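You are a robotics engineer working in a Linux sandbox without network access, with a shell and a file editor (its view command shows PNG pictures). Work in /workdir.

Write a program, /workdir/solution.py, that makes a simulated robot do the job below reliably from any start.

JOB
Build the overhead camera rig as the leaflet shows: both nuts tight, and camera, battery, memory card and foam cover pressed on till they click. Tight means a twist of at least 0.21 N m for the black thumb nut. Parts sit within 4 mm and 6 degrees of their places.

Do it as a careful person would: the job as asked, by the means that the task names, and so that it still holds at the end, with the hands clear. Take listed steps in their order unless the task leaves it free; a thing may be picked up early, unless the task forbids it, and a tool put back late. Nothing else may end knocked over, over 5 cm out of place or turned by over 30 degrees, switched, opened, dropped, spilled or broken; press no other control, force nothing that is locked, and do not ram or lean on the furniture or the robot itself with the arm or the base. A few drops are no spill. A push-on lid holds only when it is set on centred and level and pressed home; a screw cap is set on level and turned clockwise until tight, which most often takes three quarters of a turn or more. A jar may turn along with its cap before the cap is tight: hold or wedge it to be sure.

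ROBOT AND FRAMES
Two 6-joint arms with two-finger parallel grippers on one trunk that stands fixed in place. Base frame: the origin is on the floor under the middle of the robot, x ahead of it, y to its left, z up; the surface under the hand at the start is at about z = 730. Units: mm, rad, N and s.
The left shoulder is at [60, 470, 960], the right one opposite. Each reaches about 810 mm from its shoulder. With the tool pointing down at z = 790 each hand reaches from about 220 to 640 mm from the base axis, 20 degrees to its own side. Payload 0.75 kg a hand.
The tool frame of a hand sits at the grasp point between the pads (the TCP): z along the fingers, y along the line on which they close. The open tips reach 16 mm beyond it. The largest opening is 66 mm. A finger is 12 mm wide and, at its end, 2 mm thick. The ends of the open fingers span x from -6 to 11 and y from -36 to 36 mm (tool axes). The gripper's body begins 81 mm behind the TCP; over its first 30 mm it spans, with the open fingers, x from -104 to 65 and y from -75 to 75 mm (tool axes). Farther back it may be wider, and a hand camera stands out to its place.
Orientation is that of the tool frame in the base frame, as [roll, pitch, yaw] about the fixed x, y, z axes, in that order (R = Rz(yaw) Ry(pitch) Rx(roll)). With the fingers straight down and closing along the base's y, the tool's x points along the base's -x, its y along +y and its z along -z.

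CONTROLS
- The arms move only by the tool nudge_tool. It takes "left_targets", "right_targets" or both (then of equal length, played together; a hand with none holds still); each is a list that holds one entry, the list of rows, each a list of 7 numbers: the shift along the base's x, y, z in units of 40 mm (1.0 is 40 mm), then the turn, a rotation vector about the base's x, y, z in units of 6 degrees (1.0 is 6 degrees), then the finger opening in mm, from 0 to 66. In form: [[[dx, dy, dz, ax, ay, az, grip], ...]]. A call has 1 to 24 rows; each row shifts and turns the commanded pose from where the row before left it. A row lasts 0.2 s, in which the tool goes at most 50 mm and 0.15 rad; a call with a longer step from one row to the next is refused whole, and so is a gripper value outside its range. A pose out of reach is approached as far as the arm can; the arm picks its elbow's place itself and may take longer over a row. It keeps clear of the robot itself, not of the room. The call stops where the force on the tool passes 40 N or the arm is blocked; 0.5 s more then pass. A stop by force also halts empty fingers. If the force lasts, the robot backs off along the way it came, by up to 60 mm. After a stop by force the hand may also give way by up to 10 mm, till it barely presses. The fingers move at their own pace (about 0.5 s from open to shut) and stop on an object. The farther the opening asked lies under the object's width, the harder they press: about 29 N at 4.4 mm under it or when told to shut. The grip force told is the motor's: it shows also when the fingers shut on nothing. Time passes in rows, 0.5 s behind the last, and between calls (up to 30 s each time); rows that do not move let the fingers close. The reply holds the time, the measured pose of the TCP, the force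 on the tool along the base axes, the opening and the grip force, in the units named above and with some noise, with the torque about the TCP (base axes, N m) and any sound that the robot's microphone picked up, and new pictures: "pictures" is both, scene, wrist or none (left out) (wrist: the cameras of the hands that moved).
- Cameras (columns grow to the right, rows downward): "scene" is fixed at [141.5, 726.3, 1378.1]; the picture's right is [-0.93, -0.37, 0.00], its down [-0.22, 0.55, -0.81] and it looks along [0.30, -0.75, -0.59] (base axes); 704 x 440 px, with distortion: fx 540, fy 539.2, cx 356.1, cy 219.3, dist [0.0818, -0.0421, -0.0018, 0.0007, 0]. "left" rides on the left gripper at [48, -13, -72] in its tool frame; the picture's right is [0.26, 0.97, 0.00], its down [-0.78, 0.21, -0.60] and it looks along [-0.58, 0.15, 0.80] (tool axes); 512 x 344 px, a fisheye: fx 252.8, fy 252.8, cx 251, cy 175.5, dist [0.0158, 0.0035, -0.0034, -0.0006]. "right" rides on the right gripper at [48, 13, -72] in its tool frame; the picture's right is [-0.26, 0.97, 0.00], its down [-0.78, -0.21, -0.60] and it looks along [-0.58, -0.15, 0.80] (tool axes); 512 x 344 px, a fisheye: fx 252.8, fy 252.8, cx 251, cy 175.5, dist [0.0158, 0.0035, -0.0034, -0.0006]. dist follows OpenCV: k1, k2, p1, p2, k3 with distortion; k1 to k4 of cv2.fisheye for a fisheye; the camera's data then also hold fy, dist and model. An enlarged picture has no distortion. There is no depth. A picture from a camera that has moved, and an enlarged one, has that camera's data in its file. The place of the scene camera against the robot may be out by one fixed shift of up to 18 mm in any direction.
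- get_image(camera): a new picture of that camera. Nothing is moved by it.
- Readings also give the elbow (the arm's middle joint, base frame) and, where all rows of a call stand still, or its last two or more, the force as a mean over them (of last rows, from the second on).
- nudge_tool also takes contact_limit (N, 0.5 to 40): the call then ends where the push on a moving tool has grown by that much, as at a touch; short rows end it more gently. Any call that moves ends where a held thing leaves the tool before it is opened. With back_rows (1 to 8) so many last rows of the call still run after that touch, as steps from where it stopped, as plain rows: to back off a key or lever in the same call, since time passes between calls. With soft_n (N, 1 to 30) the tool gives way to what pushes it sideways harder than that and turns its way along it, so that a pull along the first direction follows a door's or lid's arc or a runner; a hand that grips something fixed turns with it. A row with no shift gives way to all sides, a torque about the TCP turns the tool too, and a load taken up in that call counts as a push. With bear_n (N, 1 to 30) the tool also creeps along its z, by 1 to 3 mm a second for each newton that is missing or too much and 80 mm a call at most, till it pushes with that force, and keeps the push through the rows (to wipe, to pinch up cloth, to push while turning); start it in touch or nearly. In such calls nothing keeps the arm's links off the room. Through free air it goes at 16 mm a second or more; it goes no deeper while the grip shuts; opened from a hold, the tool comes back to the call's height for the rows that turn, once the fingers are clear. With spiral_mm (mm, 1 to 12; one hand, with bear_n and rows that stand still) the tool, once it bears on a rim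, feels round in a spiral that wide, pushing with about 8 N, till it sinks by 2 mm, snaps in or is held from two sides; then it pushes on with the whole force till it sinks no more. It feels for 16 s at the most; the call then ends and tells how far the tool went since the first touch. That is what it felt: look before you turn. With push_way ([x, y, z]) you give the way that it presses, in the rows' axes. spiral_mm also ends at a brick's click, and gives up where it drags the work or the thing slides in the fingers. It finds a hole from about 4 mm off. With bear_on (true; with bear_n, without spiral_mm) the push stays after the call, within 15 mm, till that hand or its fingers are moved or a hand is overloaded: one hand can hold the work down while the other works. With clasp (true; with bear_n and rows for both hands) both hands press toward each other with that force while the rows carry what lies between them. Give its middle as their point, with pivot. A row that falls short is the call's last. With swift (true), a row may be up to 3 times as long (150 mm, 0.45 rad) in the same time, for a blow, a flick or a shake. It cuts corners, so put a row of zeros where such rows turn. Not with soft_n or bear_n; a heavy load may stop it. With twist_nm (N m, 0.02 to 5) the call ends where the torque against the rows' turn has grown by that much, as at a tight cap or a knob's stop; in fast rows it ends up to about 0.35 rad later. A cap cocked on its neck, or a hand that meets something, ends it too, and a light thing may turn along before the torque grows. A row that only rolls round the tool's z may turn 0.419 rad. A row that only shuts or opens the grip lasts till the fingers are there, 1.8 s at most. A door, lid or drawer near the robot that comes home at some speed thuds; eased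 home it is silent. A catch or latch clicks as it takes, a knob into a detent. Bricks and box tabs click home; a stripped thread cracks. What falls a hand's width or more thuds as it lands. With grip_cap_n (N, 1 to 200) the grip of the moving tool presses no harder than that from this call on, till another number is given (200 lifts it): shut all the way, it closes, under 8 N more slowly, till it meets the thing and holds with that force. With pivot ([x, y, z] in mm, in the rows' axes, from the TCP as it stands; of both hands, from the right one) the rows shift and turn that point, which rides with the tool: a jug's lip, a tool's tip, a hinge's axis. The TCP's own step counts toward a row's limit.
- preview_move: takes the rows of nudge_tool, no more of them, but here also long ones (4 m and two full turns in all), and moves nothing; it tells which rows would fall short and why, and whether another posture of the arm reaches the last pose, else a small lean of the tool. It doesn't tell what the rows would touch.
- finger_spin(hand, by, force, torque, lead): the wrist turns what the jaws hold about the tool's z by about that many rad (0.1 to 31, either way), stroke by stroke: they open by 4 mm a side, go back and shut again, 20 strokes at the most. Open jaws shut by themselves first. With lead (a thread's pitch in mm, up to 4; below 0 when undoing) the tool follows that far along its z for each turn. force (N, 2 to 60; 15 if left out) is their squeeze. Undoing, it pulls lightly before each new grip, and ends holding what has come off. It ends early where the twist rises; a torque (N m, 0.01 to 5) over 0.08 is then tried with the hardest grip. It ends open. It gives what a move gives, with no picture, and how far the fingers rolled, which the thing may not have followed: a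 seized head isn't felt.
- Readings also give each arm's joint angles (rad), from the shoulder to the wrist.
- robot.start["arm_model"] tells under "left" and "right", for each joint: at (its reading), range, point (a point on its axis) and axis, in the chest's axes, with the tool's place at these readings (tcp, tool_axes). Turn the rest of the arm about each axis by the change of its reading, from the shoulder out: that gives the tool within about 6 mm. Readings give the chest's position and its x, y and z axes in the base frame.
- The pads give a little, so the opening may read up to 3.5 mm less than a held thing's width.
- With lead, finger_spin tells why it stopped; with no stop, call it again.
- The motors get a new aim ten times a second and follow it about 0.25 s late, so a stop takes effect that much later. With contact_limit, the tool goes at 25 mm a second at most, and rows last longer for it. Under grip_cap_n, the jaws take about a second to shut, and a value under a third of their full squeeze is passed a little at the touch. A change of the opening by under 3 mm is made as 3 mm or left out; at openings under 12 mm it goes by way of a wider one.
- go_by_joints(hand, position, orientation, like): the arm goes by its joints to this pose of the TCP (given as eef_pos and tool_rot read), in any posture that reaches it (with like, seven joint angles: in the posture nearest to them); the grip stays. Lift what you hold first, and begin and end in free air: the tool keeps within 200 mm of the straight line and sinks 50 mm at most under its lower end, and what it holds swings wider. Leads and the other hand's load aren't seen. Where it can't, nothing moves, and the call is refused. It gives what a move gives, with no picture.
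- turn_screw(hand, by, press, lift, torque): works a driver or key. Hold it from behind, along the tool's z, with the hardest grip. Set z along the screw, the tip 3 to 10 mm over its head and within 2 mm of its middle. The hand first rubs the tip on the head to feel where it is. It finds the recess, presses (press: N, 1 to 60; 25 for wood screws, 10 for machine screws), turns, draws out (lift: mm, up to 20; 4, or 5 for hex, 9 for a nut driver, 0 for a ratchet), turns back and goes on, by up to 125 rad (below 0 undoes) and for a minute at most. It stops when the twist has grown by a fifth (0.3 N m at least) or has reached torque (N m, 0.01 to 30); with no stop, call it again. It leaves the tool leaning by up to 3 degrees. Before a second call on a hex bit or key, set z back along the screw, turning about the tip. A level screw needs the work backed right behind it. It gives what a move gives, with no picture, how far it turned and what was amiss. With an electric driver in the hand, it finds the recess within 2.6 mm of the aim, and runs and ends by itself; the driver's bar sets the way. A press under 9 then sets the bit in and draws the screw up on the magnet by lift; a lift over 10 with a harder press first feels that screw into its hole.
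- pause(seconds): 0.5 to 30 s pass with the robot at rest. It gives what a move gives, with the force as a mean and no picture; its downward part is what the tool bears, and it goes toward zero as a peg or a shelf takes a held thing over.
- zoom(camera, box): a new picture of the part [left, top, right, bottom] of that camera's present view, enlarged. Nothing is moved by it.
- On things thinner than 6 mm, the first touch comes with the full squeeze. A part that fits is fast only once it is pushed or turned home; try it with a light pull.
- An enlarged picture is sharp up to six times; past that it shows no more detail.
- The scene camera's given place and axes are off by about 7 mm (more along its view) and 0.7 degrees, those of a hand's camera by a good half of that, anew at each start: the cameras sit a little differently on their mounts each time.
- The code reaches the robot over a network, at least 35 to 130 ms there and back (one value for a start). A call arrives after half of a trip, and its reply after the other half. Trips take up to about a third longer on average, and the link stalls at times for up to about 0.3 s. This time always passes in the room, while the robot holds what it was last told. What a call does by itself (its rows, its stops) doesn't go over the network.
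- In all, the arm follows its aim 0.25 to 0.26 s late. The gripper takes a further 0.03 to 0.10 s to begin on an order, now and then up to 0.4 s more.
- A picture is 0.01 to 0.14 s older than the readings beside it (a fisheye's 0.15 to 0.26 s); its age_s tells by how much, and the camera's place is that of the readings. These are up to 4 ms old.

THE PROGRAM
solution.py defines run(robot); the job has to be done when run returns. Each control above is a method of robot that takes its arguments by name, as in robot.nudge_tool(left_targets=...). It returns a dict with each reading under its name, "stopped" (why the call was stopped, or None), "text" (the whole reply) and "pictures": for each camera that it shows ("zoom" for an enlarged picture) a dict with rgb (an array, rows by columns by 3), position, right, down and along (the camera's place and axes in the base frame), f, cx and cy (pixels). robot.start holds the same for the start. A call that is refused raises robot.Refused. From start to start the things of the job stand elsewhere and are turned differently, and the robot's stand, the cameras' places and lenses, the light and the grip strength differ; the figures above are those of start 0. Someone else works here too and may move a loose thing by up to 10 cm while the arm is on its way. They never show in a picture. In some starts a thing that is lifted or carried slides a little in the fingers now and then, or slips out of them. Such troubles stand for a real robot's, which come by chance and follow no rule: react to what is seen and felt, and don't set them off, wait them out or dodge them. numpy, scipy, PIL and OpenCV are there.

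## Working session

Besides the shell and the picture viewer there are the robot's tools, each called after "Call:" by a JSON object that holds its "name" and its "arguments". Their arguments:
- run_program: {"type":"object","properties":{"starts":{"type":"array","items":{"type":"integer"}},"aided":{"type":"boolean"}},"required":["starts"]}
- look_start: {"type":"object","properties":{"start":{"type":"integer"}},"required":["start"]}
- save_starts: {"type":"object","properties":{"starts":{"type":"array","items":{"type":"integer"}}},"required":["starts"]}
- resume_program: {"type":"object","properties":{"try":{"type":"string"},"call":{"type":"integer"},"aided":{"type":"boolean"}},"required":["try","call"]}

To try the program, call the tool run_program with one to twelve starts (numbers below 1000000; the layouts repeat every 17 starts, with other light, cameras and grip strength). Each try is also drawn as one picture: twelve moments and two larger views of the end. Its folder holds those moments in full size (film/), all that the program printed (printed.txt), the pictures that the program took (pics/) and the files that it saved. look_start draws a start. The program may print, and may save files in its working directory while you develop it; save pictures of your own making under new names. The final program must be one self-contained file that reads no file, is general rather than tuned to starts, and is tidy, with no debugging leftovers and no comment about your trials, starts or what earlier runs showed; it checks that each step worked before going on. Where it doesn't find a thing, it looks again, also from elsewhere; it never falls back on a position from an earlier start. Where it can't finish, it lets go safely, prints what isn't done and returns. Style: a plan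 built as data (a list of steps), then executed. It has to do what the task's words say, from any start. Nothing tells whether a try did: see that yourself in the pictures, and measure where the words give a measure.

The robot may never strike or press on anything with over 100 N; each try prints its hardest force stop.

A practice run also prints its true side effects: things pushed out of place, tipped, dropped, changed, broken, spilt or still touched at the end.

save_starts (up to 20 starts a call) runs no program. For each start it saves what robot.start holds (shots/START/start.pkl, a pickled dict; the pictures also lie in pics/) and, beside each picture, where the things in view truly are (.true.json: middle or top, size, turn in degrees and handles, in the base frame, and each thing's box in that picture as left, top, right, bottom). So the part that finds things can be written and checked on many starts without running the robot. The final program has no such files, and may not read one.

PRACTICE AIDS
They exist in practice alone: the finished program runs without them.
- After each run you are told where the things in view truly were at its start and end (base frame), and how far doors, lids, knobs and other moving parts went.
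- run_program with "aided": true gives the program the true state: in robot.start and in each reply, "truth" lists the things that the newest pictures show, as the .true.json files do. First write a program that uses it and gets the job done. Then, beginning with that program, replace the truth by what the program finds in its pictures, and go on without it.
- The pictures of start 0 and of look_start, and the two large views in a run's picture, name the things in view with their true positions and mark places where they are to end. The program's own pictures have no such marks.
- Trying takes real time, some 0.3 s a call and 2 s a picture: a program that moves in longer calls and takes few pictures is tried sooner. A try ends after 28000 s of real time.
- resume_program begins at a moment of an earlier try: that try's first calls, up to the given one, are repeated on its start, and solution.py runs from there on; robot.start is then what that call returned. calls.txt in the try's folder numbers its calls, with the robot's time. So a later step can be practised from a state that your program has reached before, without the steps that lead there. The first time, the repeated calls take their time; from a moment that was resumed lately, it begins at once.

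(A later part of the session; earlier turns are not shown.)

```bash
cd /workdir && cat src/n_fit.py
```

```text
# ---------------------------------------------------------------- putting parts in

HOVER, SEATED = 12.0, 4.5
BEST_PLACE = (495, -45)
THREAD, PITCH, TEST_STROKE = 7.0, 1.25, 30
# Twists in N m: one at which a nut may have come down, and the 0.21 that is asked for with the arm's friction on top.
SNUG, TIGHT = 0.16, 0.29


def footing(bases):
    """The frame in which a part's place is given: its base, or the line from one post's top to the other's."""
    if len(bases) == 1:
        return bases[0].T
    left, right = (carry(base.T, (0, 0, POST_LENGTH)) for base in bases)
    return pose((left + right) / 2) @ turn('z', np.degrees(np.arctan2(right[0] - left[0], left[1] - right[1])))


class Seat:
    """Where a held part is to go: a pose on its bases, reached along their upright axis."""

    def __init__(self, step, bases, thing, hold):
        self.step, self.bases, self.thing, self.hand = step, bases, thing, hold.hand
        self.local = pose(step.place[:3, 3], (inv(footing(bases)) @ hold.T)[:3, :3])
        self.drift = np.zeros(2)
        self.ends = np.array([(0, s * POST_Y, 0) for s in SIDES] if len(bases) > 1 else [(0, 0, 0)], float)

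    def pose(self, height=0.0):
        return footing(self.bases) @ shift(z=height) @ self.local

    def tool(self, height):
        return shift(*self.drift) @ self.pose(height) @ inv(self.thing.local)

    @property
    def height(self):
        return (inv(self.pose()) @ self.thing.T)[2, 3]

    @property
    def mouths(self):
        """Where the part first meets its bases."""
        return carry(self.pose(self.step.depth), self.ends)

    def error(self):
        """How far the part's ends are off their axes, and how far it is turned, in degrees."""
        off = inv(self.pose()) @ self.thing.T
        return (norm((carry(off, self.ends) - self.ends)[:, :2], 1).max(),
                lean_of(off) if self.thing.kind.round else np.degrees(norm(rotvec(off))))


class Fitter(Handler):
    """Lines parts up by sight and slides them home by feel."""

    def __init__(self, robot):
        super().__init__(robot)
        self.built, self.last = {}, None

    def bases(self, step):
        return [self.built[name] for name in step.bases]

    def post_watch(self, seat, hold):
        """Bring the free hand's camera to see the mouth from across the holding hand's view."""
        hand, eye = seat.hand, self.other(seat.hand)
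        mouth = min(seat.mouths, key=lambda point: norm(point - eye.shoulder))
        view = unit((mouth - hand.camera.T[:3, 3]) * (1, 1, 0))
        path = hand.blocks_at(hold.q, WIDEST).reshape(-1, 8, 3)
        q = self.viewpoint(eye, mouth + (0, 0, 4), 170, lambda cameras: 1.5 * np.abs(cameras[:, :3, 2] @ view)
                           + 2 * np.abs(cameras[:, 2, 2] + 0.35), (seat.thing, *seat.bases), path)
        if q is None:
            return self.park(eye)
        eye.grip = WIDEST
        self.travel(eye, q)
        return eye

    def watch(self, seat, eye):
        """Sight the part and its bases from both hands."""
        things, seen = [seat.thing, *seat.bases], []
        for hand, mouth in itertools.product(filter(None, (seat.hand, eye)), seat.mouths):
            near = [t for t in self.things if t.built and t not in things and norm(t.centre - mouth) < 130]
            points = np.r_[around(mouth, 32), around(seat.hand.T[:3, 3], 22)]
            seen.append(self.look(hand, things + near, points))
        for thing, results in zip(things, zip(*seen)):
            if False in results and True not in results:
                thing.doubt(1.5, 1.5)
                raise Trouble('the %s is not as it was thought to be' % thing.name)

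    def line_up(self, seat, eye):
        """Hold the part square over the mouth, a little above it."""
        step, seat.drift = seat.step, np.zeros(2)
        for k, height in enumerate((7, 5, 3.5, 3, 3, 3)):
            self.glide({seat.hand: seat.tool(step.depth + height)}, 6)
            if k < 2:
                self.watch(seat, eye)
            mm, degrees = seat.error()
            if k > 0 and mm < 0.5 * step.leeway and degrees < 1:
                return

    def lowest(self, seat):
        """How low the part can be brought before the fingers, once open, would touch something."""
        hand, heights = seat.hand, np.arange(seat.step.short + GRIP_ERROR, -3.1, -1)
        tools = np.array([seat.tool(height) for height in heights])
        room = clearance(spread_blocks(tools, finger_blocks(opening_for(hand.hold.width))), self.obstacles())
        return heights[np.minimum.accumulate(room) > 0.5].min(initial=heights[0])

    def wiggle(self, seat):
        """Bear lightly on the part where it sticks and move it round in a spiral; True if it sinks."""
        hand, stuck = seat.hand, seat.height
        push = np.array([0, 0, -3.5]), seat.pose(stuck)[:3, 3]
        turns = np.arange(7) * 2 * np.pi / 7
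        for radius in (1.5, 2.7, 4):
            self.lead(hand, hand.q, [shift(radius * np.cos(a), radius * np.sin(a)) @ seat.tool(stuck) for a in turns]
                      + [seat.tool(stuck)], push=push)
            if seat.height < stuck - 2:
                return True
        return False

    def slide_in(self, seat):
        """Lower the part, by small steps at the mouth, and wiggle it where it sticks; True if it gets far enough."""
        hand, step = seat.hand, seat.step
        q, height, snags = hand.q, seat.height, 0
        low = self.lowest(seat)
        enough = max(low, 0) + step.catch
        while height > low and (step.finish == 'rest' or seat.height > enough):
            height = max(height - (3.5 if height > step.depth - 10 else 20), low)
            q = self.lead(hand, q, [seat.tool(height)])
            if seat.height < step.depth - 8:
                seat.drift = 0.6 * (seat.thing.T - seat.pose(seat.height))[:2, 3]
            if seat.height > enough and (seat.height > height + 4 or height == low):
                snags += 1
                if snags > 3 or not self.wiggle(seat):
                    return False
                q, height = hand.q, seat.height
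        return seat.height < enough

    def press_home(self, seat):
        """Push straight down, ever harder, till the part clicks."""
        hand, trim, calm = seat.hand, np.zeros(3), seat.hand.force * (1, 1, 0)
        direction = unit(np.r_[0.005 * (seat.bases[0].T[:2, 3] - seat.pose()[:2, 3]), -1])
        try:
            for newtons in range(6, 32, 3):
                if self.clicked:
                    break
                q = hand.line(seat.tool(seat.height), 99)[-1]
                self.play({hand: [hand.command(q, (newtons * direction + trim, seat.thing.centre))]}, 3)
                trim += 0.4 * (newtons * direction + hand.force - 0.5 * calm) * (1, 1, 0.5)
        except Stopped:
            pass
        hand.way = np.zeros(6)
        self.play({hand: [hand.command(hand.q, (3 * direction, seat.thing.centre))]}, 1)
        return self.clicked

    def stroke(self, seat, hold, height, angles, degrees, wait, **limits):
        """Move the hand round the nut between two angles, by so many degrees a row, after some rows for the fingers."""
        angles = np.r_[angles[:1] * wait, np.linspace(*angles, int(np.ptp(angles) / degrees) + 2)[1:]]
        self.lead(seat.hand, seat.hand.q, seat.pose(height) @ turn('z', angles) @ hold.grasp, 40, **limits)

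    def twist(self, seat, hold, height, start, end, testing):
        """Grip the nut and turn it; gives the angle reached and the twist borne, SNUG if the stroke went astray."""
        hand, axis = seat.hand, seat.pose(height)
        hand.grip = hold.width - 8
        try:
            self.stroke(seat, hold, height - 1.5, [start, end], 4 if testing else 8, 3, twist_nm=1.0 if testing else SNUG)
        except Stopped:
            return yaw_of(inv(axis) @ hand.T @ inv(hold.grasp)), SNUG
        if not hand.gripping:
            raise Trouble('the fingers did not shut on the %s' % seat.thing.name)
        astray = norm((hand.T @ inv(hold.grasp) - axis)[:2, 3]) > 6
        return end, max(hand.moment[2] + np.cross((hand.T - axis)[:3, 3], hand.force)[2] / 1000, SNUG * astray)

    def tighten(self, step):
        """Screw a nut down by long strokes, then by short ones till it is seen to be down and has twice running been tight."""
        bases = self.bases(step)
        nut = next(thing for thing in self.things if thing.kind is step.kind and thing.parent is bases[0])
        hold = self.turning_hold(nut, footing(bases) @ step.place, THREAD)
        if hold is NO_HOLD:
            raise Trouble('no way is seen to turn the %s' % nut.name)
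        hand, seat, (first, last) = hold.hand, Seat(step, bases, nut, hold), self.swing(hold, nut)
        self.park(self.other(hand))
        self.approach(hold._replace(T=seat.pose(seat.height)), nut)
        hand.way_out.insert(0, hand.T)
        height, start, testing, tight = np.clip(seat.height, 0, THREAD), 0, False, 0
        for count in range(10 + int(10 * 360 / max(first - last, 20))):
            end = max(start - TEST_STROKE, last) if testing else last
            height = max(height - 0.9 * PITCH * (start - end) / 360, 0)
            end, borne = self.twist(seat, hold, height, start, end, testing)
            testing, tight = borne >= SNUG, tight + 1 if testing and borne > TIGHT else 0
            start, hand.grip = min(first, TEST_STROKE / 2) if testing else first, hold.width + 12
            if testing:
                self.set_grip(hand, hand.grip)
            self.stroke(seat, hold, height, [end, start], 8, 1)
            hand.learn(hand.q - 2 * STILL * hand.way)
            nut.put(bases[0], seat.pose(height), (0.3, 0.3, 1.5), 0.5)
            if count % 6 == 0 or tight > 1:
                self.watch(seat, None)
                if tight > 1 and seat.height < 3:
                    nut.put(bases[0], seat.pose(), 0.4, 0.5)
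                    self.unsettle(bases)
                    self.built[step.name] = nut
                    return self.back_out(hand)
                height = np.clip((height + seat.height) / 2, 0, THREAD)
        raise Trouble('the %s does not get tight' % nut.name)

    def seen_height(self, thing, base, place, lookers):
        """How high above its place on the base the thing is seen; None if it does not show there."""
        pictures = [(hand, self.snap(hand, carry(place, thing.kind.shape.corners), 20)) for hand in lookers]
        worth = {}
        for height in (0, 8, 16, 24):
            thing.put(base, shift(z=height) @ place, (0.8, 0.8, 2.5), thing.kind.rock)
            fits = filter(None, (self.match(hand, picture, thing) for hand, picture in pictures))
            worth[height] = np.mean([fit.score for fit in fits] or [0]) - 0.1 * (height > 0)
        thing.put(base, shift(z=max(worth, key=worth.get)) @ place, (0.8, 0.8, 2.5), thing.kind.rock)
        seen = []
        for hand, picture in pictures:
            self.sight(hand, picture, base)
            seen.append(self.sight(hand, picture, thing))
        return (inv(base.T) @ thing.T)[2, 3] - (inv(base.T) @ place)[2, 3] if any(seen) else None

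    def check_seat(self, step, thing, place, lookers):
        """Make sure by sight that the part that was let go sits in its place, and note it as built."""
        base = self.bases(step)[0]
        height = self.seen_height(thing, base, base.T @ place, lookers)
        for hand in self.hands:
            if (height is None or height > SEATED) and step.finish == 'rest' and self.face(hand, thing):
                height = self.seen_height(thing, base, base.T @ place, [hand])
        if step.finish == 'rest' and height is None:
            self.lose(thing)
            raise Trouble('the %s does not show in its place' % step.name)
        if step.finish == 'rest' and height > SEATED:
            thing.lift = max(step.depth - height, 0) + HOVER
            raise Trouble('the %s sticks %.0f mm above its place' % (step.name, height))
        thing.put(base, base.T @ place, (0.8, 0.8, 0.4), thing.kind.rock)
        thing.name, thing.built, self.built[step.name] = step.name, True, thing

    def insert(self, step, thing, hold):
        hand = hold.hand
        seat = Seat(step, self.bases(step), thing, hold)
        self.travel(hand, hold.q[-3], hold.q)
        eye = self.post_watch(seat, hold)
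        for _ in range(5):
            self.confirm_hold(hand, eye)
            self.watch(seat, eye)
            self.line_up(seat, eye)
            hand.way_out, self.clicked = [seat.tool(step.depth + HOVER)], False
            done = self.slide_in(seat) and (self.press_home(seat) if step.finish == 'click' else self.look(hand, [thing]) != [False])
            self.unsettle(seat.bases)
            if done:
                break
            self.back_out(hand)
        else:
            raise Trouble('the %s does not go in' % thing.name)
        thing.put(seat.bases[0], footing(seat.bases) @ step.place, (0.6, 0.6, 4), 1.5)
        place = thing.local
        self.release(hand)
        self.unsettle(seat.bases)
        self.check_seat(step, thing, place, list(filter(None, (hand, eye))))

    def unsettle(self, bases):
        """A touch may have shifted the bases in their own seats, and the foot on the board."""
        self.foot.doubt((1, 1, 0), (0, 0, 0.4))
        for base in bases:
            while base is not self.foot:
                base.doubt((0.3, 0.3, 0), (0.5, 0.5, 0.8))
                base = base.parent

    def mount(self, step):
        """Bring a part of the step's kind to its place, regrasping it as often as it takes."""
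        for moves in range(8):
            spare = [t for t in self.things if t.kind is step.kind and not t.built]
            held = [t for t in spare if t.parent in self.hands]
            for thing in spare:
                self.find(thing)
            seat, rise = shift(z=step.short) @ footing(self.bases(step)) @ step.place, step.depth + HOVER - step.short
            best = (np.inf,)
            for thing in held or sorted(spare, key=lambda t: (t is not self.last, -t.centre[1])):
                plan = (*self.plan(thing, seat, rise, REGRASP + moves), thing)
                best = min(best, plan, key=lambda plan: plan[0])
                if best[0] < 9:
                    break
            if np.isinf(best[0]):
                raise Trouble('no way is seen to bring the %s to its place' % step.name)
            _, action, holds, self.last = best
            if action == 'insert':
                return self.insert(step, self.last, *holds)
            {'pick': self.pick, 'pass': self.hand_over, 'set down': self.set_down}[action](self.last, *holds)

    def draw_foot(self):
        """Draw the foot, by both its sockets, some way toward the place that the arms reach best."""
        foot = self.foot
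        if abs(yaw_of(foot.T)) > 90:
            foot.put(None, foot.T @ turn('z', 180), (2, 2, 0.4), (0.2, 0.2, 0.5))
        self.built['foot'], foot.built = foot, True
        shifts = np.array([shift(-r * np.cos(a), -r * np.sin(a)) for r in (20, 30, 40) for a in np.radians([0, 15, 30, 45])])
        room = clearance(spread_blocks(shifts @ foot.T, FOOT.blocks + (0, 0, 2)), self.obstacles([foot, self.board]))
        gain = norm(foot.T[:2, 3] - BEST_PLACE) - norm((shifts @ foot.T)[:, :2, 3] - BEST_PLACE, 1) - 99 * (room < 8)
        if gain.max() < 15:
            return
        move, holds = shifts[gain.argmax()], []
        for hand in self.hands:
            own = [hold for hold in self.placed(self.grasps(hand, foot), foot, foot.T, 0)
                   if (inv(foot.T) @ hold.T @ hold.grasp)[1, 3] * hand.sign > 0]
            holds.append(cheapest(self.placed(own, foot, move @ foot.T, 0)).before)
        if None in holds:
            return
        for hold in holds:
            self.approach(hold, foot)
        for hold in holds:
            self.shut(hold.hand, foot)
        starts = [hand.T for hand in self.hands]
        self.glide({hand: shift(z=2) @ move @ hand.T for hand in self.hands}, 5, free=False)
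        went = np.mean([hand.T[:2, 3] - T[:2, 3] for hand, T in zip(self.hands, starts)], 0)
        foot.local = shift(*went) @ foot.local
        foot.doubt((3, 3, 0), (0, 0, 1))
        for hand in self.hands:
            self.release(hand)
        for hand in self.hands:
            self.look(hand, [foot])
```

```bash
cd /workdir && cat src/m_skill.py
```

```text
# ---------------------------------------------------------------- taking and leaving things

# How a thing may have moved in the fingers: a slide downward in mm and a swivel in degrees.
SLIPS = [(mm, 0) for mm in range(0, 46, 2)] + [(0, s * degrees) for degrees in range(6, 70, 6) for s in SIDES]


def around(point, size):
    return point + block(2 * size, 2 * size, -size, size)


class Handler(Planner):
    """Picks things up, passes them from hand to hand and sets them down."""

    def lose(self, thing):
        thing.put(None, thing.T, 30, 20)
        thing.known = False

    def face(self, hand, thing):
        """Bring the hand's camera to see the thing from the side; False if there is no place to do so."""
        q = self.viewpoint(hand, thing.centre, 130 + thing.kind.size.max(), lambda cameras: 3 * np.abs(cameras[:, 2, 2] + 0.45),
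                           (thing, thing.parent))
        if q is not None:
            self.travel(hand, q)
        return q is not None

    def inspect(self, hand, thing, twins=False):
        """Look at a loose thing close by, and tell it from its look-alike poses if asked; if it is not there, it is lost."""
        for _ in range(2):
            picture = self.snap(hand, thing.blocks.reshape(-1, 3))
            if twins and thing.parent is None:
                self.tell_apart(hand, picture, thing)
            if self.sight(hand, picture, thing) is not False:
                return
            thing.doubt(4, 4, about=thing.centre)
        if thing.parent not in self.hands and not thing.built:
            self.lose(thing)
        raise Trouble('the %s is not where it was' % thing.name)

    def square_up(self, hand, local, mm, degrees):
        """What the fingers grip is square and centred between them, but may slide and swivel there by about so much."""
        tool, across = inv(local), hand.hold.grasp[:3, 1]
        tool = pose(tool[:3, 3] - across * (across @ (tool[:3, 3] - hand.hold.grasp[:3, 3])),
                    rotation(np.cross(tool[:3, 1], across)) @ tool[:3, :3])
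        hand.holds.put(hand, hand.T @ inv(tool), (mm, 0.35, mm), (0.5, degrees, 0.5), hand.T, hand.T[:3, 3])

    def fit_in_fingers(self, hand, eye, picture, *place):
        """Fit the held thing near a place in the fingers, given as to square_up: the evidence for it, the fit and that place."""
        self.square_up(hand, *place)
        fit = self.match(eye, picture, hand.holds)
        return picture.evidence(fit) if fit and fit.score > 0.35 else 0.0, fit, place

    def likely_slips(self, hand, eye, picture, local):
        """The few places in the fingers, after a slip from the given one, at which the held thing fits the picture best."""
        thing, view, down = hand.holds, inv(eye.camera.T) @ hand.T, unit(-hand.T[2, :3] * (1, 0, 1))
        places = [shift(*mm * down) @ turn('y', degrees) @ local for mm, degrees in SLIPS
                  if mm < 0.6 * thing.kind.size.max() and not thing.kind.give]
        fits = [(picture.evidence(fit), place) for place in places for fit in picture.slide(thing.shape, view @ place, 12, 1)]
        return [local] + [place for _, place in sorted(fits, key=lambda entry: -entry[0])[:3]]

    def sight_in_fingers(self, hand, eye):
        """Find, with one hand's camera, how the thing sits in the fingers; False if it does not show."""
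        before = centre = hand.holds.local
        picture = self.snap(eye, hand.holds.blocks.reshape(-1, 3), 20)
        best = self.fit_in_fingers(hand, eye, picture, before, 1.2, 2.5)
        while True:
            slipped = max((self.fit_in_fingers(hand, eye, picture, place, 3, 5)
                           for place in self.likely_slips(hand, eye, picture, centre)), key=lambda entry: entry[0])
            if slipped[0] <= 1.1 * best[0] + 15:
                break
            best, centre = slipped, inv(hand.T) @ eye.camera.T @ slipped[1].T
        self.square_up(hand, *best[2])
        if best[0] > 0:
            self.accept(eye, hand.holds, best[1])
        return best[0] > 0

    def check_hold(self, hand, eye=None):
        """Make sure that the thing is still in the fingers, and find how it sits there; True if it has barely moved.
        The eye of the other hand looks too, if it is at hand."""
        thing, before = hand.holds, hand.holds.local
        if not hand.gripping:
            raise Trouble('the %s has slipped out' % thing.name)
        self.square_up(hand, before, 1.5, 3)
        seen = [self.sight_in_fingers(hand, looker) for looker in (None if hand.blind else hand, eye) if looker]
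        if seen and not any(seen):
            raise Trouble('the %s does not show in the fingers' % thing.name)
        return norm(gap(inv(before), inv(thing.local)) * (1, 1, 1, 40, 40, 40)) < 5

    def home_in(self, hand, goal, mm):
        """Go to a pose, and make up for what the arm falls short of it; gives how far off it still is."""
        for _ in range(3):
            self.glide({hand: goal}, 9)
            off = norm(gap(hand.T, goal)[:3])
            if not mm < off < 7:
                break
        return off

    def approach(self, hold, thing):
        """Bring the open fingers round the thing, by sight."""
        hand, planned = hold.hand, hold.T @ hold.grasp
        grasp = inv(thing.T) @ planned
        hand.hold, hand.grip = hold._replace(grasp=grasp, before=None), opening_for(hold.width)
        self.travel(hand, hold.q[-1], hold.q)
        self.inspect(hand, thing, twins=True)
        if norm(gap(planned, thing.T @ grasp) * (1, 1, 1, 50, 50, 50)) > 9:
            raise Trouble('the %s lies otherwise than it seemed to' % thing.name)
        self.home_in(hand, thing.T @ grasp @ shift(z=4 - hold.back), 2.5)
        self.inspect(hand, thing)
        hand.way_out = [thing.T @ grasp @ shift(z=-hold.back)]
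        if self.home_in(hand, thing.T @ grasp, 1.6) > 3:
            thing.doubt(3, 4, about=thing.centre)
            raise Trouble('the fingers do not get round the %s' % thing.name)

    def shut(self, hand, thing):
        width = hand.hold.width
        with contextlib.suppress(Stopped):
            self.set_grip(hand, width - thing.kind.give - 8, 4)
        if not hand.gripping or not width - 2 * thing.kind.give - 7 < hand.opening < width + 3:
            hand.grip = opening_for(width)
            thing.doubt(3, 4, about=thing.centre)
            raise Trouble('the fingers did not shut on the %s' % thing.name)

    def take_over(self, hand, thing):
        kind, hold = thing.kind, hand.hold
        hand.holds, hand.blind = thing, hand.hides(kind, inv(hold.grasp), hold.width)
        if kind.give:
            thing.shape = kind.shape.squeezed(hold.grasp[:3, 1], hand.opening / hold.width)
        self.square_up(hand, inv(hand.T) @ thing.T, 1.2, 2.5)

    def pick(self, thing, hold):
        hand, rise = hold.hand, lift_for(thing)
        self.approach(hold, thing)
        self.shut(hand, thing)
        if thing.parent is not None:
            thing.parent.doubt((1.5, 1.5, 0), (0, 0, 1))
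        self.take_over(hand, thing)
        hand.way_out = [shift(z=rise) @ hand.T]
        self.back_out(hand, 8)
        self.check_hold(hand)

    def back_out(self, hand, pace=12.0):
        """Leave a tight place by the way that was noted on going in."""
        while hand.way_out:
            self.glide({hand: hand.way_out.pop(0)}, pace)

    def release(self, hand):
        hand.holds = None
        self.set_grip(hand, opening_for(hand.hold.width), 3)
        hand.way_out = [hand.T @ shift(z=-hand.hold.back)]
        self.back_out(hand)

    def confirm_hold(self, hand, eye=None):
        if not self.check_hold(hand, eye):
            raise Trouble('the %s has moved in the fingers' % hand.holds.name)

    def bring(self, hold, station):
        self.travel(hold.hand, hold.q[station], hold.q)
        self.confirm_hold(hold.hand)

    def hand_over(self, thing, give, take):
        self.bring(give, 0)
        T = thing.T @ inv(give.T) @ take.T
        take = take._replace(T=T, q=[nearest(take.hand.angles(T @ take.grasp @ shift(z=-take.back)), take.q[-1])])
        self.approach(take, thing)
        self.shut(take.hand, thing)
        take.hand.way_out = []
        self.take_over(take.hand, thing)
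        self.release(give.hand)
        self.check_hold(take.hand)

    def set_down(self, thing, hold):
        hand = hold.hand
        self.bring(hold, -3)
        goal = hold.T @ inv(thing.local)
        hand.way_out = [shift(z=25) @ goal]
        self.glide({hand: shift(z=6) @ goal})
        self.glide({hand: shift(z=-1.5) @ goal}, 4, free=False)
        thing.put(None, shift(z=hold.T[2, 3] - thing.T[2, 3]) @ upright(thing.T), (1.5, 1.5, 0.4), (0.3, 0.3, 2))
        self.release(hand)
        self.inspect(hand, thing)

    def lay_aside(self, hand):
        """Put down what the hand holds on a free part of the board, however it sits in the fingers."""
        thing, hold = hand.holds, hand.hold._replace(cost=0.0, grasp=inv(hand.holds.local))
        ways = (turn('z', np.arange(0, 360, 30))[:, None] @ turn('y', np.arange(-60, 61, 7.5)) @ DOWN @ thing.local).reshape(-1, 4, 4)
        corners = spread_blocks(ways, thing.kind.blocks).reshape(len(ways), -1, 3)
        ways = shift(*-corners.mean(1).T[:2], 2 - corners[..., 2].min(1)) @ ways
        rests = np.array(thing.kind.rests[not thing.kind.stands:])[:, None] @ thing.kind.alike
        askew = 1 - (ways[:, 2, :3] @ rests[..., 2, :3].reshape(-1, 3).T).max(1)
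        places = np.array([self.board.T @ shift(x, y) for x in range(-120, 121, 40) for y in range(-320, 321, 40)])
        poses = (places[:, None] @ ways).reshape(-1, 4, 4)
        cost = strain(hand.angles(poses @ hold.grasp)).min(1) + np.tile(100 * askew, len(places))
        poses = poses[np.argsort(cost)[:3000]]
        poses = poses[clearance(spread_blocks(shift(z=9) @ poses, thing.kind.blocks), self.obstacles()) > 9]
        for T in poses[:200]:
            for hold_there in self.placed([hold], thing, T, 25):
                self.travel(hand, hold_there.q[-3], hold_there.q)
                self.glide({hand: hold_there.T @ hold.grasp}, 5, free=False)
                self.lose(thing)
                return self.release(hand)
        raise Trouble('there is no room to lay the %s aside' % thing.name)

    def empty_hands(self):
        for hand in self.hands:
            if hand.holds:
                self.lay_aside(hand)

    def withdraw(self):
        self.empty_hands()
        for hand in self.hands:
            hand.grip = WIDEST
            self.park(hand)

    def recover(self):
        """After a trouble: note what has left the fingers, and get the hands into free air."""
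        for hand in self.hands:
            if hand.holds and not hand.gripping:
                self.lose(hand.holds)
                hand.holds, hand.way_out = None, hand.way_out or [hand.T]
            if not hand.holds and hand.way_out:
                self.set_grip(hand, opening_for(hand.hold.width), 3)
            self.back_out(hand)
```

```bash
cd /workdir && cat x/ideal.py x/hook.py x/st.py x/fix.py x/ed1.py
```

```text
"""ideal.py S ... : the whole plan on a perfect robot (planning and routing only)"""
exec(open('x/t7.py').read().split("if __name__")[0])
class Ideal(Fitter):
    def play(s,*a,**k): pass
    def drive(s,paths,hold=1):
        for h,qs in paths.items(): h.q=qs[-1]; h.opening=h.opening if h.holds else h.grip; s.rows+=len(qs)
    def glide(s,goals,pace=15,free=True):
        for h,g in goals.items(): h.q=h.line(g,pace)[-1]
    def lead(s,h,start,goals,pace=8,**k):
        for g in goals: h.q=h.line(g,pace)[-1]
        return h.q
    def set_grip(s,h,o,rows=2): h.grip=h.opening=o
    def shut(s,h,t): h.grip=h.hold.width-8; h.opening=h.hold.width
    def inspect(s,*a,**k): pass
    def look(s,h,things,*a,**k): return [True]*len(things)
    def check_hold(s,h,e=None): return True
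    def check_seat(s,st,t,p,l): t.name=st.name; t.built=True; s.built[st.name]=t; t.put(t.parent,t.T,.5,.5)
    def press_home(s,seat): return True
    def screw_tight(s,seat): s.note('swing%d/%d'%s.swing(seat.hand.hold._replace(T=seat.pose()),seat.hand.q,[seat.thing])); return True
    def slide_in(s,seat): s.lead(seat.hand,0,[seat.tool(seat.step.short)]); return True
    def route(s,h,g):
        t=time.process_time(); r=super().route(h,g); t=time.process_time()-t
        if r is None or t>2: s.note('ROUTE%s(%.0fs)'%('-FAIL' if r is None else '',t)); s.bad.append((h.side,h.q,g))
        return r
    def note(s,x): s.notes.append(x)
    def pick(s,t,h): s.note('%s%d'%(h.hand.side[0],tilt(h.grasp))); super().pick(t,h)
    def set_down(s,t,h): s.note('_'); super().set_down(t,h)
    def hand_over(s,t,g,h): s.note('~%s%d'%(h.hand.side[0],tilt(h.grasp))); super().hand_over(t,g,h)
    def insert(s,st,t,h): s.note('c%.1f'%h.cost); super().insert(st,t,h)
    def post_watch(s,*a):
        e=super().post_watch(*a)
        if e is None: s.note('NOEYE')
        return e
def ideal(n):
    w=world(n,Ideal); w.notes=[]; w.rows=0; w.bad=[]; return w
if __name__=='__main__':
  for a in sys.argv[1:]:
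    w=ideal(int(a)); out=[]; t0=time.process_time(); G['print']=lambda *a: w.note('['+' '.join(map(str,a[1:]))[:40]+']')
    try:
        x0=w.foot.T[:2,3]; carry_out(w,w.draw_foot); out.append('foot %s->%s'%(x0.round(),w.foot.T[:2,3].round())+''.join(w.notes))
        for st in PLAN:
            w.notes=[]; out.append(''.join(x[0] for x in st.name.split())+':'); carry_out(w,w.mount,st); out[-1]+=' '.join(w.notes)
    except (Lost,AttributeError) as e: out[-1]+=" ".join(w.notes[:9])+" LOST"
    del G['print']; print(a,'cpu %.0fs rows %d'%(time.process_time()-t0,w.rows),' | '.join(out),flush=True)
# dev harness: logging, overlays, state saving / resuming
import pickle, io, os, time, json, traceback, functools
np.set_printoptions(precision=2, suppress=True, linewidth=220)
OPT = json.load(open('/workdir/opt.json'))
_log = open('log.txt', 'w', buffering=1)
class D: calls = 0; shots = 0; t = 0.0; last = None; drawn = None; rows = []
def say(*a): print('%6.1f #%d' % (D.t, D.calls), *a, file=_log)
def r1(v): return np.round(np.asarray(v, float), 1)
class Link:
    def __init__(s, robot): s.robot, s.Refused, s.start = robot, robot.Refused, robot.start
    def __getattr__(s, n):
        def f(**k):
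            try: r = getattr(s.robot, n)(**k); D.calls += 1
            except s.Refused as e: say('  REFUSED', n, e); raise
            if 'time' in r:
                D.t = r['time']; D.last = r
                odd = [l for l in r['text'].splitlines() if not l.startswith(('time', 'left', 'right', 'chest', 'stopped', 'stops so far'))]
                if odd or r['stopped']: say('  REPLY', r['stopped'], odd)
                D.rows.append((D.calls, n, k, {a: b for a, b in r.items() if a not in ('text', 'pictures')}))
            return r
        return f
def flush_picture():
    if D.drawn is not None and D.drawn[1]:
        pic, items, name = D.drawn; im = np.ascontiguousarray((255 * (pic.rgb[..., ::-1] / 255.) ** 0.75).astype(np.uint8))
        for pts, ok in items:
            for u, v in pic.project(pts).round().astype(int):
                if 0 <= u < 512 and 0 <= v < 512: im[v, u] = (0, 255, 0) if ok else (255, 0, 255)
        os.makedirs('o', exist_ok=True); cv2.imwrite('o/%s.jpg' % name, cv2.rotate(im, cv2.ROTATE_180), [1, 92])
    D.drawn = None
_snap, _sight, _fit = Watcher.snap, Watcher.sight, Picture.fit
def snap(self, hand, *a, **k):
    flush_picture(); p = _snap(self, hand, *a, **k); D.drawn = (p, [], '%04d%s' % (D.calls, hand.side[0])); p.call = D.calls
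    D.rows.append((D.calls, 'view', hand.side, {t.name + str(i): inv(hand.camera.T) @ t.T for i, t in enumerate(self.things) if t.known}))
    return p
def fit(self, *a, **k): D.fit = _fit(self, *a, **k); return D.fit
def sight(self, hand, picture, thing, *a):
    before = inv(hand.camera.T) @ thing.T; D.fit = None; r = _sight(self, hand, picture, thing, *a)
    if D.fit is not None:
        g = gap(before, inv(hand.camera.T) @ thing.T if r else D.fit.T)
        if D.drawn and len(D.fit.points): D.drawn[1].append((D.fit.points, r))
        picture.notes = getattr(picture, 'notes', []) + ['%s%s %.2f (%.1f,%.1f)' % ('' if r else '!', thing.name, D.fit.score, norm(g[:3]), np.degrees(norm(g[3:])))]
    return r
Watcher.snap, Watcher.sight, Picture.fit = snap, sight, fit
def traced(cls, name, before=None, after=None):
    f = getattr(cls, name)
    @functools.wraps(f)
    def g(self, *a, **k):
        if before: say(before(self, *a, **k))
        r = f(self, *a, **k)
        if after: say(after(self, r, *a, **k))
        return r
    setattr(cls, name, g)
def tilt(g): return int(round(np.degrees(np.arccos(np.clip(-g[2, 2], -1, 1))) * np.sign(-g[2, 0] + 1e-9)))
def hs(h): return '%s tilt %d at %s w%d cost %.1f' % (h.hand.side, tilt(h.grasp), r1(h.grasp[:3, 3]), h.width, h.cost)
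def notes(self, r, hand, *a, **k): return '    look %s ' % hand.side[0] + '; '.join(getattr(D.drawn[0], 'notes', []))
traced(Watcher, 'look', after=notes)
traced(Handler, 'inspect', after=notes)
traced(Robot, 'drive', after=lambda s, r, h, q: '    drive %s %d err %s' % (h.side[0], len(q), r1(gap(h.frames(q[-1])[-1], h.T)[:3])))
traced(Fitter, 'twist', after=lambda s, r, seat, hold, height, a, b, testing: '   twist %s h %.1f %d..%d/%d borne %.2f grip %.1f %.1f' % ('TEST' * bool(testing), height, a, r[0], b, r[1], seat.hand.opening, seat.hand.squeeze))
traced(Planner, 'turning_hold', after=lambda s, r, t, *a: '  turning %s swing %s' % (hs(r), s.swing(r, t)))
traced(Robot, 'go', after=lambda s, r, h, q: '    go %s q4 %.2f err %s dq %s' % (h.side[0], q[4], r1(gap(h.frames(q)[-1], h.T)[:3]), h.q - q))
traced(Finder, 'take_bearings', after=notes)
traced(Finder, 'scan', after=lambda s, r, hand, *a, **k: '  scan %s missing %s' % (hand.side, [t.name for t in s.things if not t.known]))
for n in ('pick', 'set_down', 'hand_over'): traced(Handler, n, before=lambda s, t, *h, n=n: '  %s %s at %s: %s' % (n, t.name, r1(t.T[:3, 3]), ' -> '.join(map(hs, h))))
traced(Handler, 'lay_aside', before=lambda s, h: '  lay_aside %s' % h.holds.name)
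traced(Fitter, 'insert', before=lambda s, st, t, h: '  insert %s' % hs(h))
traced(Handler, 'shut', after=lambda s, r, h, t: '    shut %.1f (w %d) force %.1f' % (h.opening, h.hold.width, D.last[h.side + '_grip_force']))
traced(Robot, 'glide', after=lambda s, r, goals, *a, **k: '    glide ' + ' '.join('%s err %s F %s' % (h.side[0], r1(gap(g, h.T) * [1, 1, 1, 57, 57, 57]), r1(h.force)) for h, g in goals.items()))
traced(Robot, 'lead', after=lambda s, r, h, q, g, *a, **k: '    lead%d z %.1f err %s F %s M %s' % (len(g), g[-1][2, 3], r1(gap(g[-1], h.T) * [1, 1, 1, 57, 57, 57]), r1(h.force), h.moment))
traced(Fitter, 'slide_in', before=lambda s, seat: '   slide from %.1f error %s' % (seat.height, np.round(seat.error(), 2)), after=lambda s, r, seat: '   slid %s to %.1f error %s' % (r, seat.height, np.round(seat.error(), 2)))
traced(Fitter, 'seen_height', after=lambda s, r, t, b, p, l: '   seen height %s off %s %s' % (r and r1(r), r1(gap(p, t.T) * [1, 1, 1, 57, 57, 57]), '; '.join(getattr(D.drawn[0], 'notes', []))))
traced(Fitter, 'lowest', after=lambda s, r, *a: '   lowest %s' % r)
_ch = Handler.check_hold
def check_hold(self, hand, eye=None):
    before = hand.holds.local; D.scores = []
    try: return _ch(self, hand, eye)
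    finally:
        if D.drawn and D.scores:
            f = max(D.scores, key=lambda f: f.score)
            if len(f.points): D.drawn[1].append((f.points, f.score > GOOD_FIT))
        say('    hold', hand.side[0], 'open %.1f' % hand.opening, ' '.join('%.2f' % f.score for f in D.scores), 'moved', r1(gap(before, hand.holds.local)[3:] * 57), r1(gap(inv(before), inv(hand.holds.local))[:3]))
Handler.check_hold = check_hold
_match = Watcher.match
def match(self, *a):
    f = _match(self, *a)
    if f is not None and hasattr(D, 'scores'): D.scores.append(f)
    return f
Watcher.match = match
traced(Fitter, 'press_home', after=lambda s, r, seat: '   pressed %s to %.1f error %s' % (r, seat.height, np.round(seat.error(), 2)))
_learn = Hand.learn
def learn(self, before):
    lag = nearest(solve(self.shoulder, self.aim), self.q) - self.q
    t = self.holds
    D.rows.append((D.calls, 'lag', self.side, dict(kind=t and NAMES[id(t.kind)], q=self.q, before=before, lag=lag, way=self.way, bias=self.bias, force=self.force, point=None if t is None else t.centre)))
    _learn(self, before)
Hand.learn = learn
_play = Robot.play
def play(self, aims, hold=0, **k):
    _play(self, aims, hold, **k)
    if hold == 3 and all(aims.values()):
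        for h in aims: say('    push F', r1(h.force), 'M', h.moment, 'at', r1(h.T[:3, 3]))
Robot.play = play
_judge = Finder.judge
def judge(self, hand, picture, thing, guesses):
    r = _judge(self, hand, picture, thing, guesses)
    if r and r[0][0] > 0.3:
        say('    judge', thing.name, 'wide' if guesses[0][1] is None else 'close', ' '.join('%.2f/%.2f' % (w, f.score) for w, T, f in r[:3]), np.round(carry(hand.camera.T @ r[0][2].T, thing.kind.shape.centre)))
        if D.drawn and len(r[0][2].points): D.drawn[1].append((r[0][2].points, r[0][0] > SURE_FIT))
    return r
Finder.judge = judge
traced(Fitter, 'watch', after=lambda s, r, seat, eye: '   watch h %.1f error %s' % (seat.height - seat.step.depth, np.round(seat.error(), 2)))
NAMES = {id(v): k for k, v in list(globals().items()) if isinstance(v, (Kind, type)) and k[0].isupper()}
class Saver(pickle.Pickler):
    def persistent_id(s, o):
        if isinstance(o, Link): return 'link'
        if isinstance(o, Kind): return NAMES[id(o)]
    def reducer_override(s, o):
        if isinstance(o, type) and id(o) in NAMES and o.__module__ == Kind.__module__: return eval, (NAMES[id(o)],)
        return NotImplemented
def save(rig, k):
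    os.makedirs('state', exist_ok=True); Saver(open('state/%02d.pkl' % k, 'wb')).dump((rig, k, D.calls, D.t))
    pickle.dump(D.rows, open('rows.pkl', 'wb'))
def restore(path, link):
    class U(pickle.Unpickler):
        def persistent_load(s, p): return link if p == 'link' else globals()[p]
        def find_class(s, m, n): return (lambda name: globals()[name]) if n == 'eval' else super().find_class(m, n)
    return U(open(path, 'rb')).load()
_print = print
def print(*a, **k):
    _print(*a, **k)
    if 'file' not in k: say('PRINT', *a)
def run(robot):
    link = Link(robot); first = -2
    if robot.start['time'] > 0:
        rig, first, D.calls, D.t = restore('/workdir/' + OPT['resume'], link); first -= 2
        if 'fix' in globals(): fix(rig)
    else: rig = Fitter(link)
    k = first - 1
    try:
        for k in range(first, OPT.get('until', len(PLAN) + 2) - 2):
            save(rig, k + 2); say('STEP', k + 2, PLAN[k].name if k >= 0 else ('survey', 'foot')[k], 'cpu %.0f' % time.process_time())
            if k + 2 in OPT.get('skip', []): continue
            carry_out(rig, *([rig.survey], [rig.draw_foot])[k] if k < 0 else (rig.tighten if PLAN[k].finish == 'screw' else rig.mount, PLAN[k]))
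        save(rig, min(k + 3, 98)); say('END', k + 3)
        if k + 1 == len(PLAN): carry_out(rig, rig.withdraw)
    except Exception:
        say(traceback.format_exc()[-900:]); _print(traceback.format_exc()[-200:]); save(rig, 99)
    try:
        if 'extra' in globals(): extra(rig)
    except Exception:
        say(traceback.format_exc()[-900:])
    flush_picture(); pickle.dump(D.rows, open('rows.pkl', 'wb'))
    for t in rig.things: open('belief.txt', 'a').write('%s %s %s %.1f %.1f\n' % (t.name, t.known, r1(t.centre), yaw_of(t.T), lean_of(t.T)))
    for t in []: say('  belief', t.name, t.known, r1(t.centre), round(yaw_of(t.T), 1), round(lean_of(t.T), 1))
"""state(run,k): a saved rig, offline; ideal harness"""
exec(open('x/ideal.py').read().split("if __name__=='__main__':\n  for a in sys.argv[1:]:\n    w=ideal")[0])
def state(run,k,cls=None):
    class U(pickle.Unpickler):
        def persistent_load(s,p): return None if p=='link' else G[p]
        def find_class(s,m,n): return (lambda name:G[name]) if n=='eval' else super().find_class(m,n)
    d=run if '/' in str(run) else glob.glob('runs/%03d_*'%run)[0]
    w=U(open('%s/state/%02d.pkl'%(d,k),'rb')).load()[0]
    for t in w.things: t.shape=t.kind.shape
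    for h in w.hands: h.__dict__.setdefault('blind',False); h.__dict__.setdefault('bearings',2)
    w.__class__=cls or Ideal; w.notes=[]; w.rows=0; w.bad=[]
    return w
def hs(H,n=7): return ' '.join('%s/%d/%.1f'%(','.join('%d'%round(x) for x in np.r_[h.grasp[1:3,3],np.degrees(np.arctan2(h.grasp[1,1],h.grasp[0,1]))]),tilt(h.grasp),h.cost) for h in sorted(H,key=lambda h:h.cost)[:n])+' (%d)'%len(H)
def why(w,st,n=7):
    seat=shift(z=st.short)@footing(w.bases(st))@st.place
    for t in [t for t in w.things if t.kind is st.kind and not t.built]:
        print(st.name,'at',t.T[:3,3],round(yaw_of(t.T)),'seat',seat[:3,3],'near',[(u.name,(u.centre-t.centre)[:2].round()) for u in w.things if u is not t and norm(u.centre-t.centre)<110])
        for hand in w.hands:
            g=w.grasps(hand,t)
            print(' ',hand.side,'firsts',hs(w.placed(g,t,t.T,lift_for(t)),n))
            print(' ',hand.side,'lasts ',hs(w.placed(g,t,seat,st.depth+HOVER-st.short),n))
def fix(rig):
    rig.clicked = False
    for h in rig.hands: h.squeeze = 0
    for st in PLAN:
        t = rig.built.get(st.name)
        if t is not None and st.kind in (BRIDGE, DIFFUSER):
            t.put(rig.bases(st)[0], footing(rig.bases(st)) @ st.place, (0.8, 0.8, 0.4), t.kind.rock)
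import re
def sub(path, old, new, count=1):
    s=open(path).read()
    assert s.count(old)>=1, (path, old)
    assert count!=1 or s.count(old)==1, ('many', path, old)
    open(path,'w').write(s.replace(old,new))
def method(path, name, new):
    """replace a method or function by name"""
    s=open(path).read()
    m=re.search(r'^( *)def %s\(.*?(?=^\1(?:def |@)|^class |^# ---|^def |^[A-Z_]+ = |\Z)'%name, s, re.S|re.M)
    assert m,(path,name)
    tail=m.group(0)[len(m.group(0).rstrip('\n')):]
    open(path,'w').write(s[:m.start()]+new.strip('\n')+tail+s[m.end():])
```

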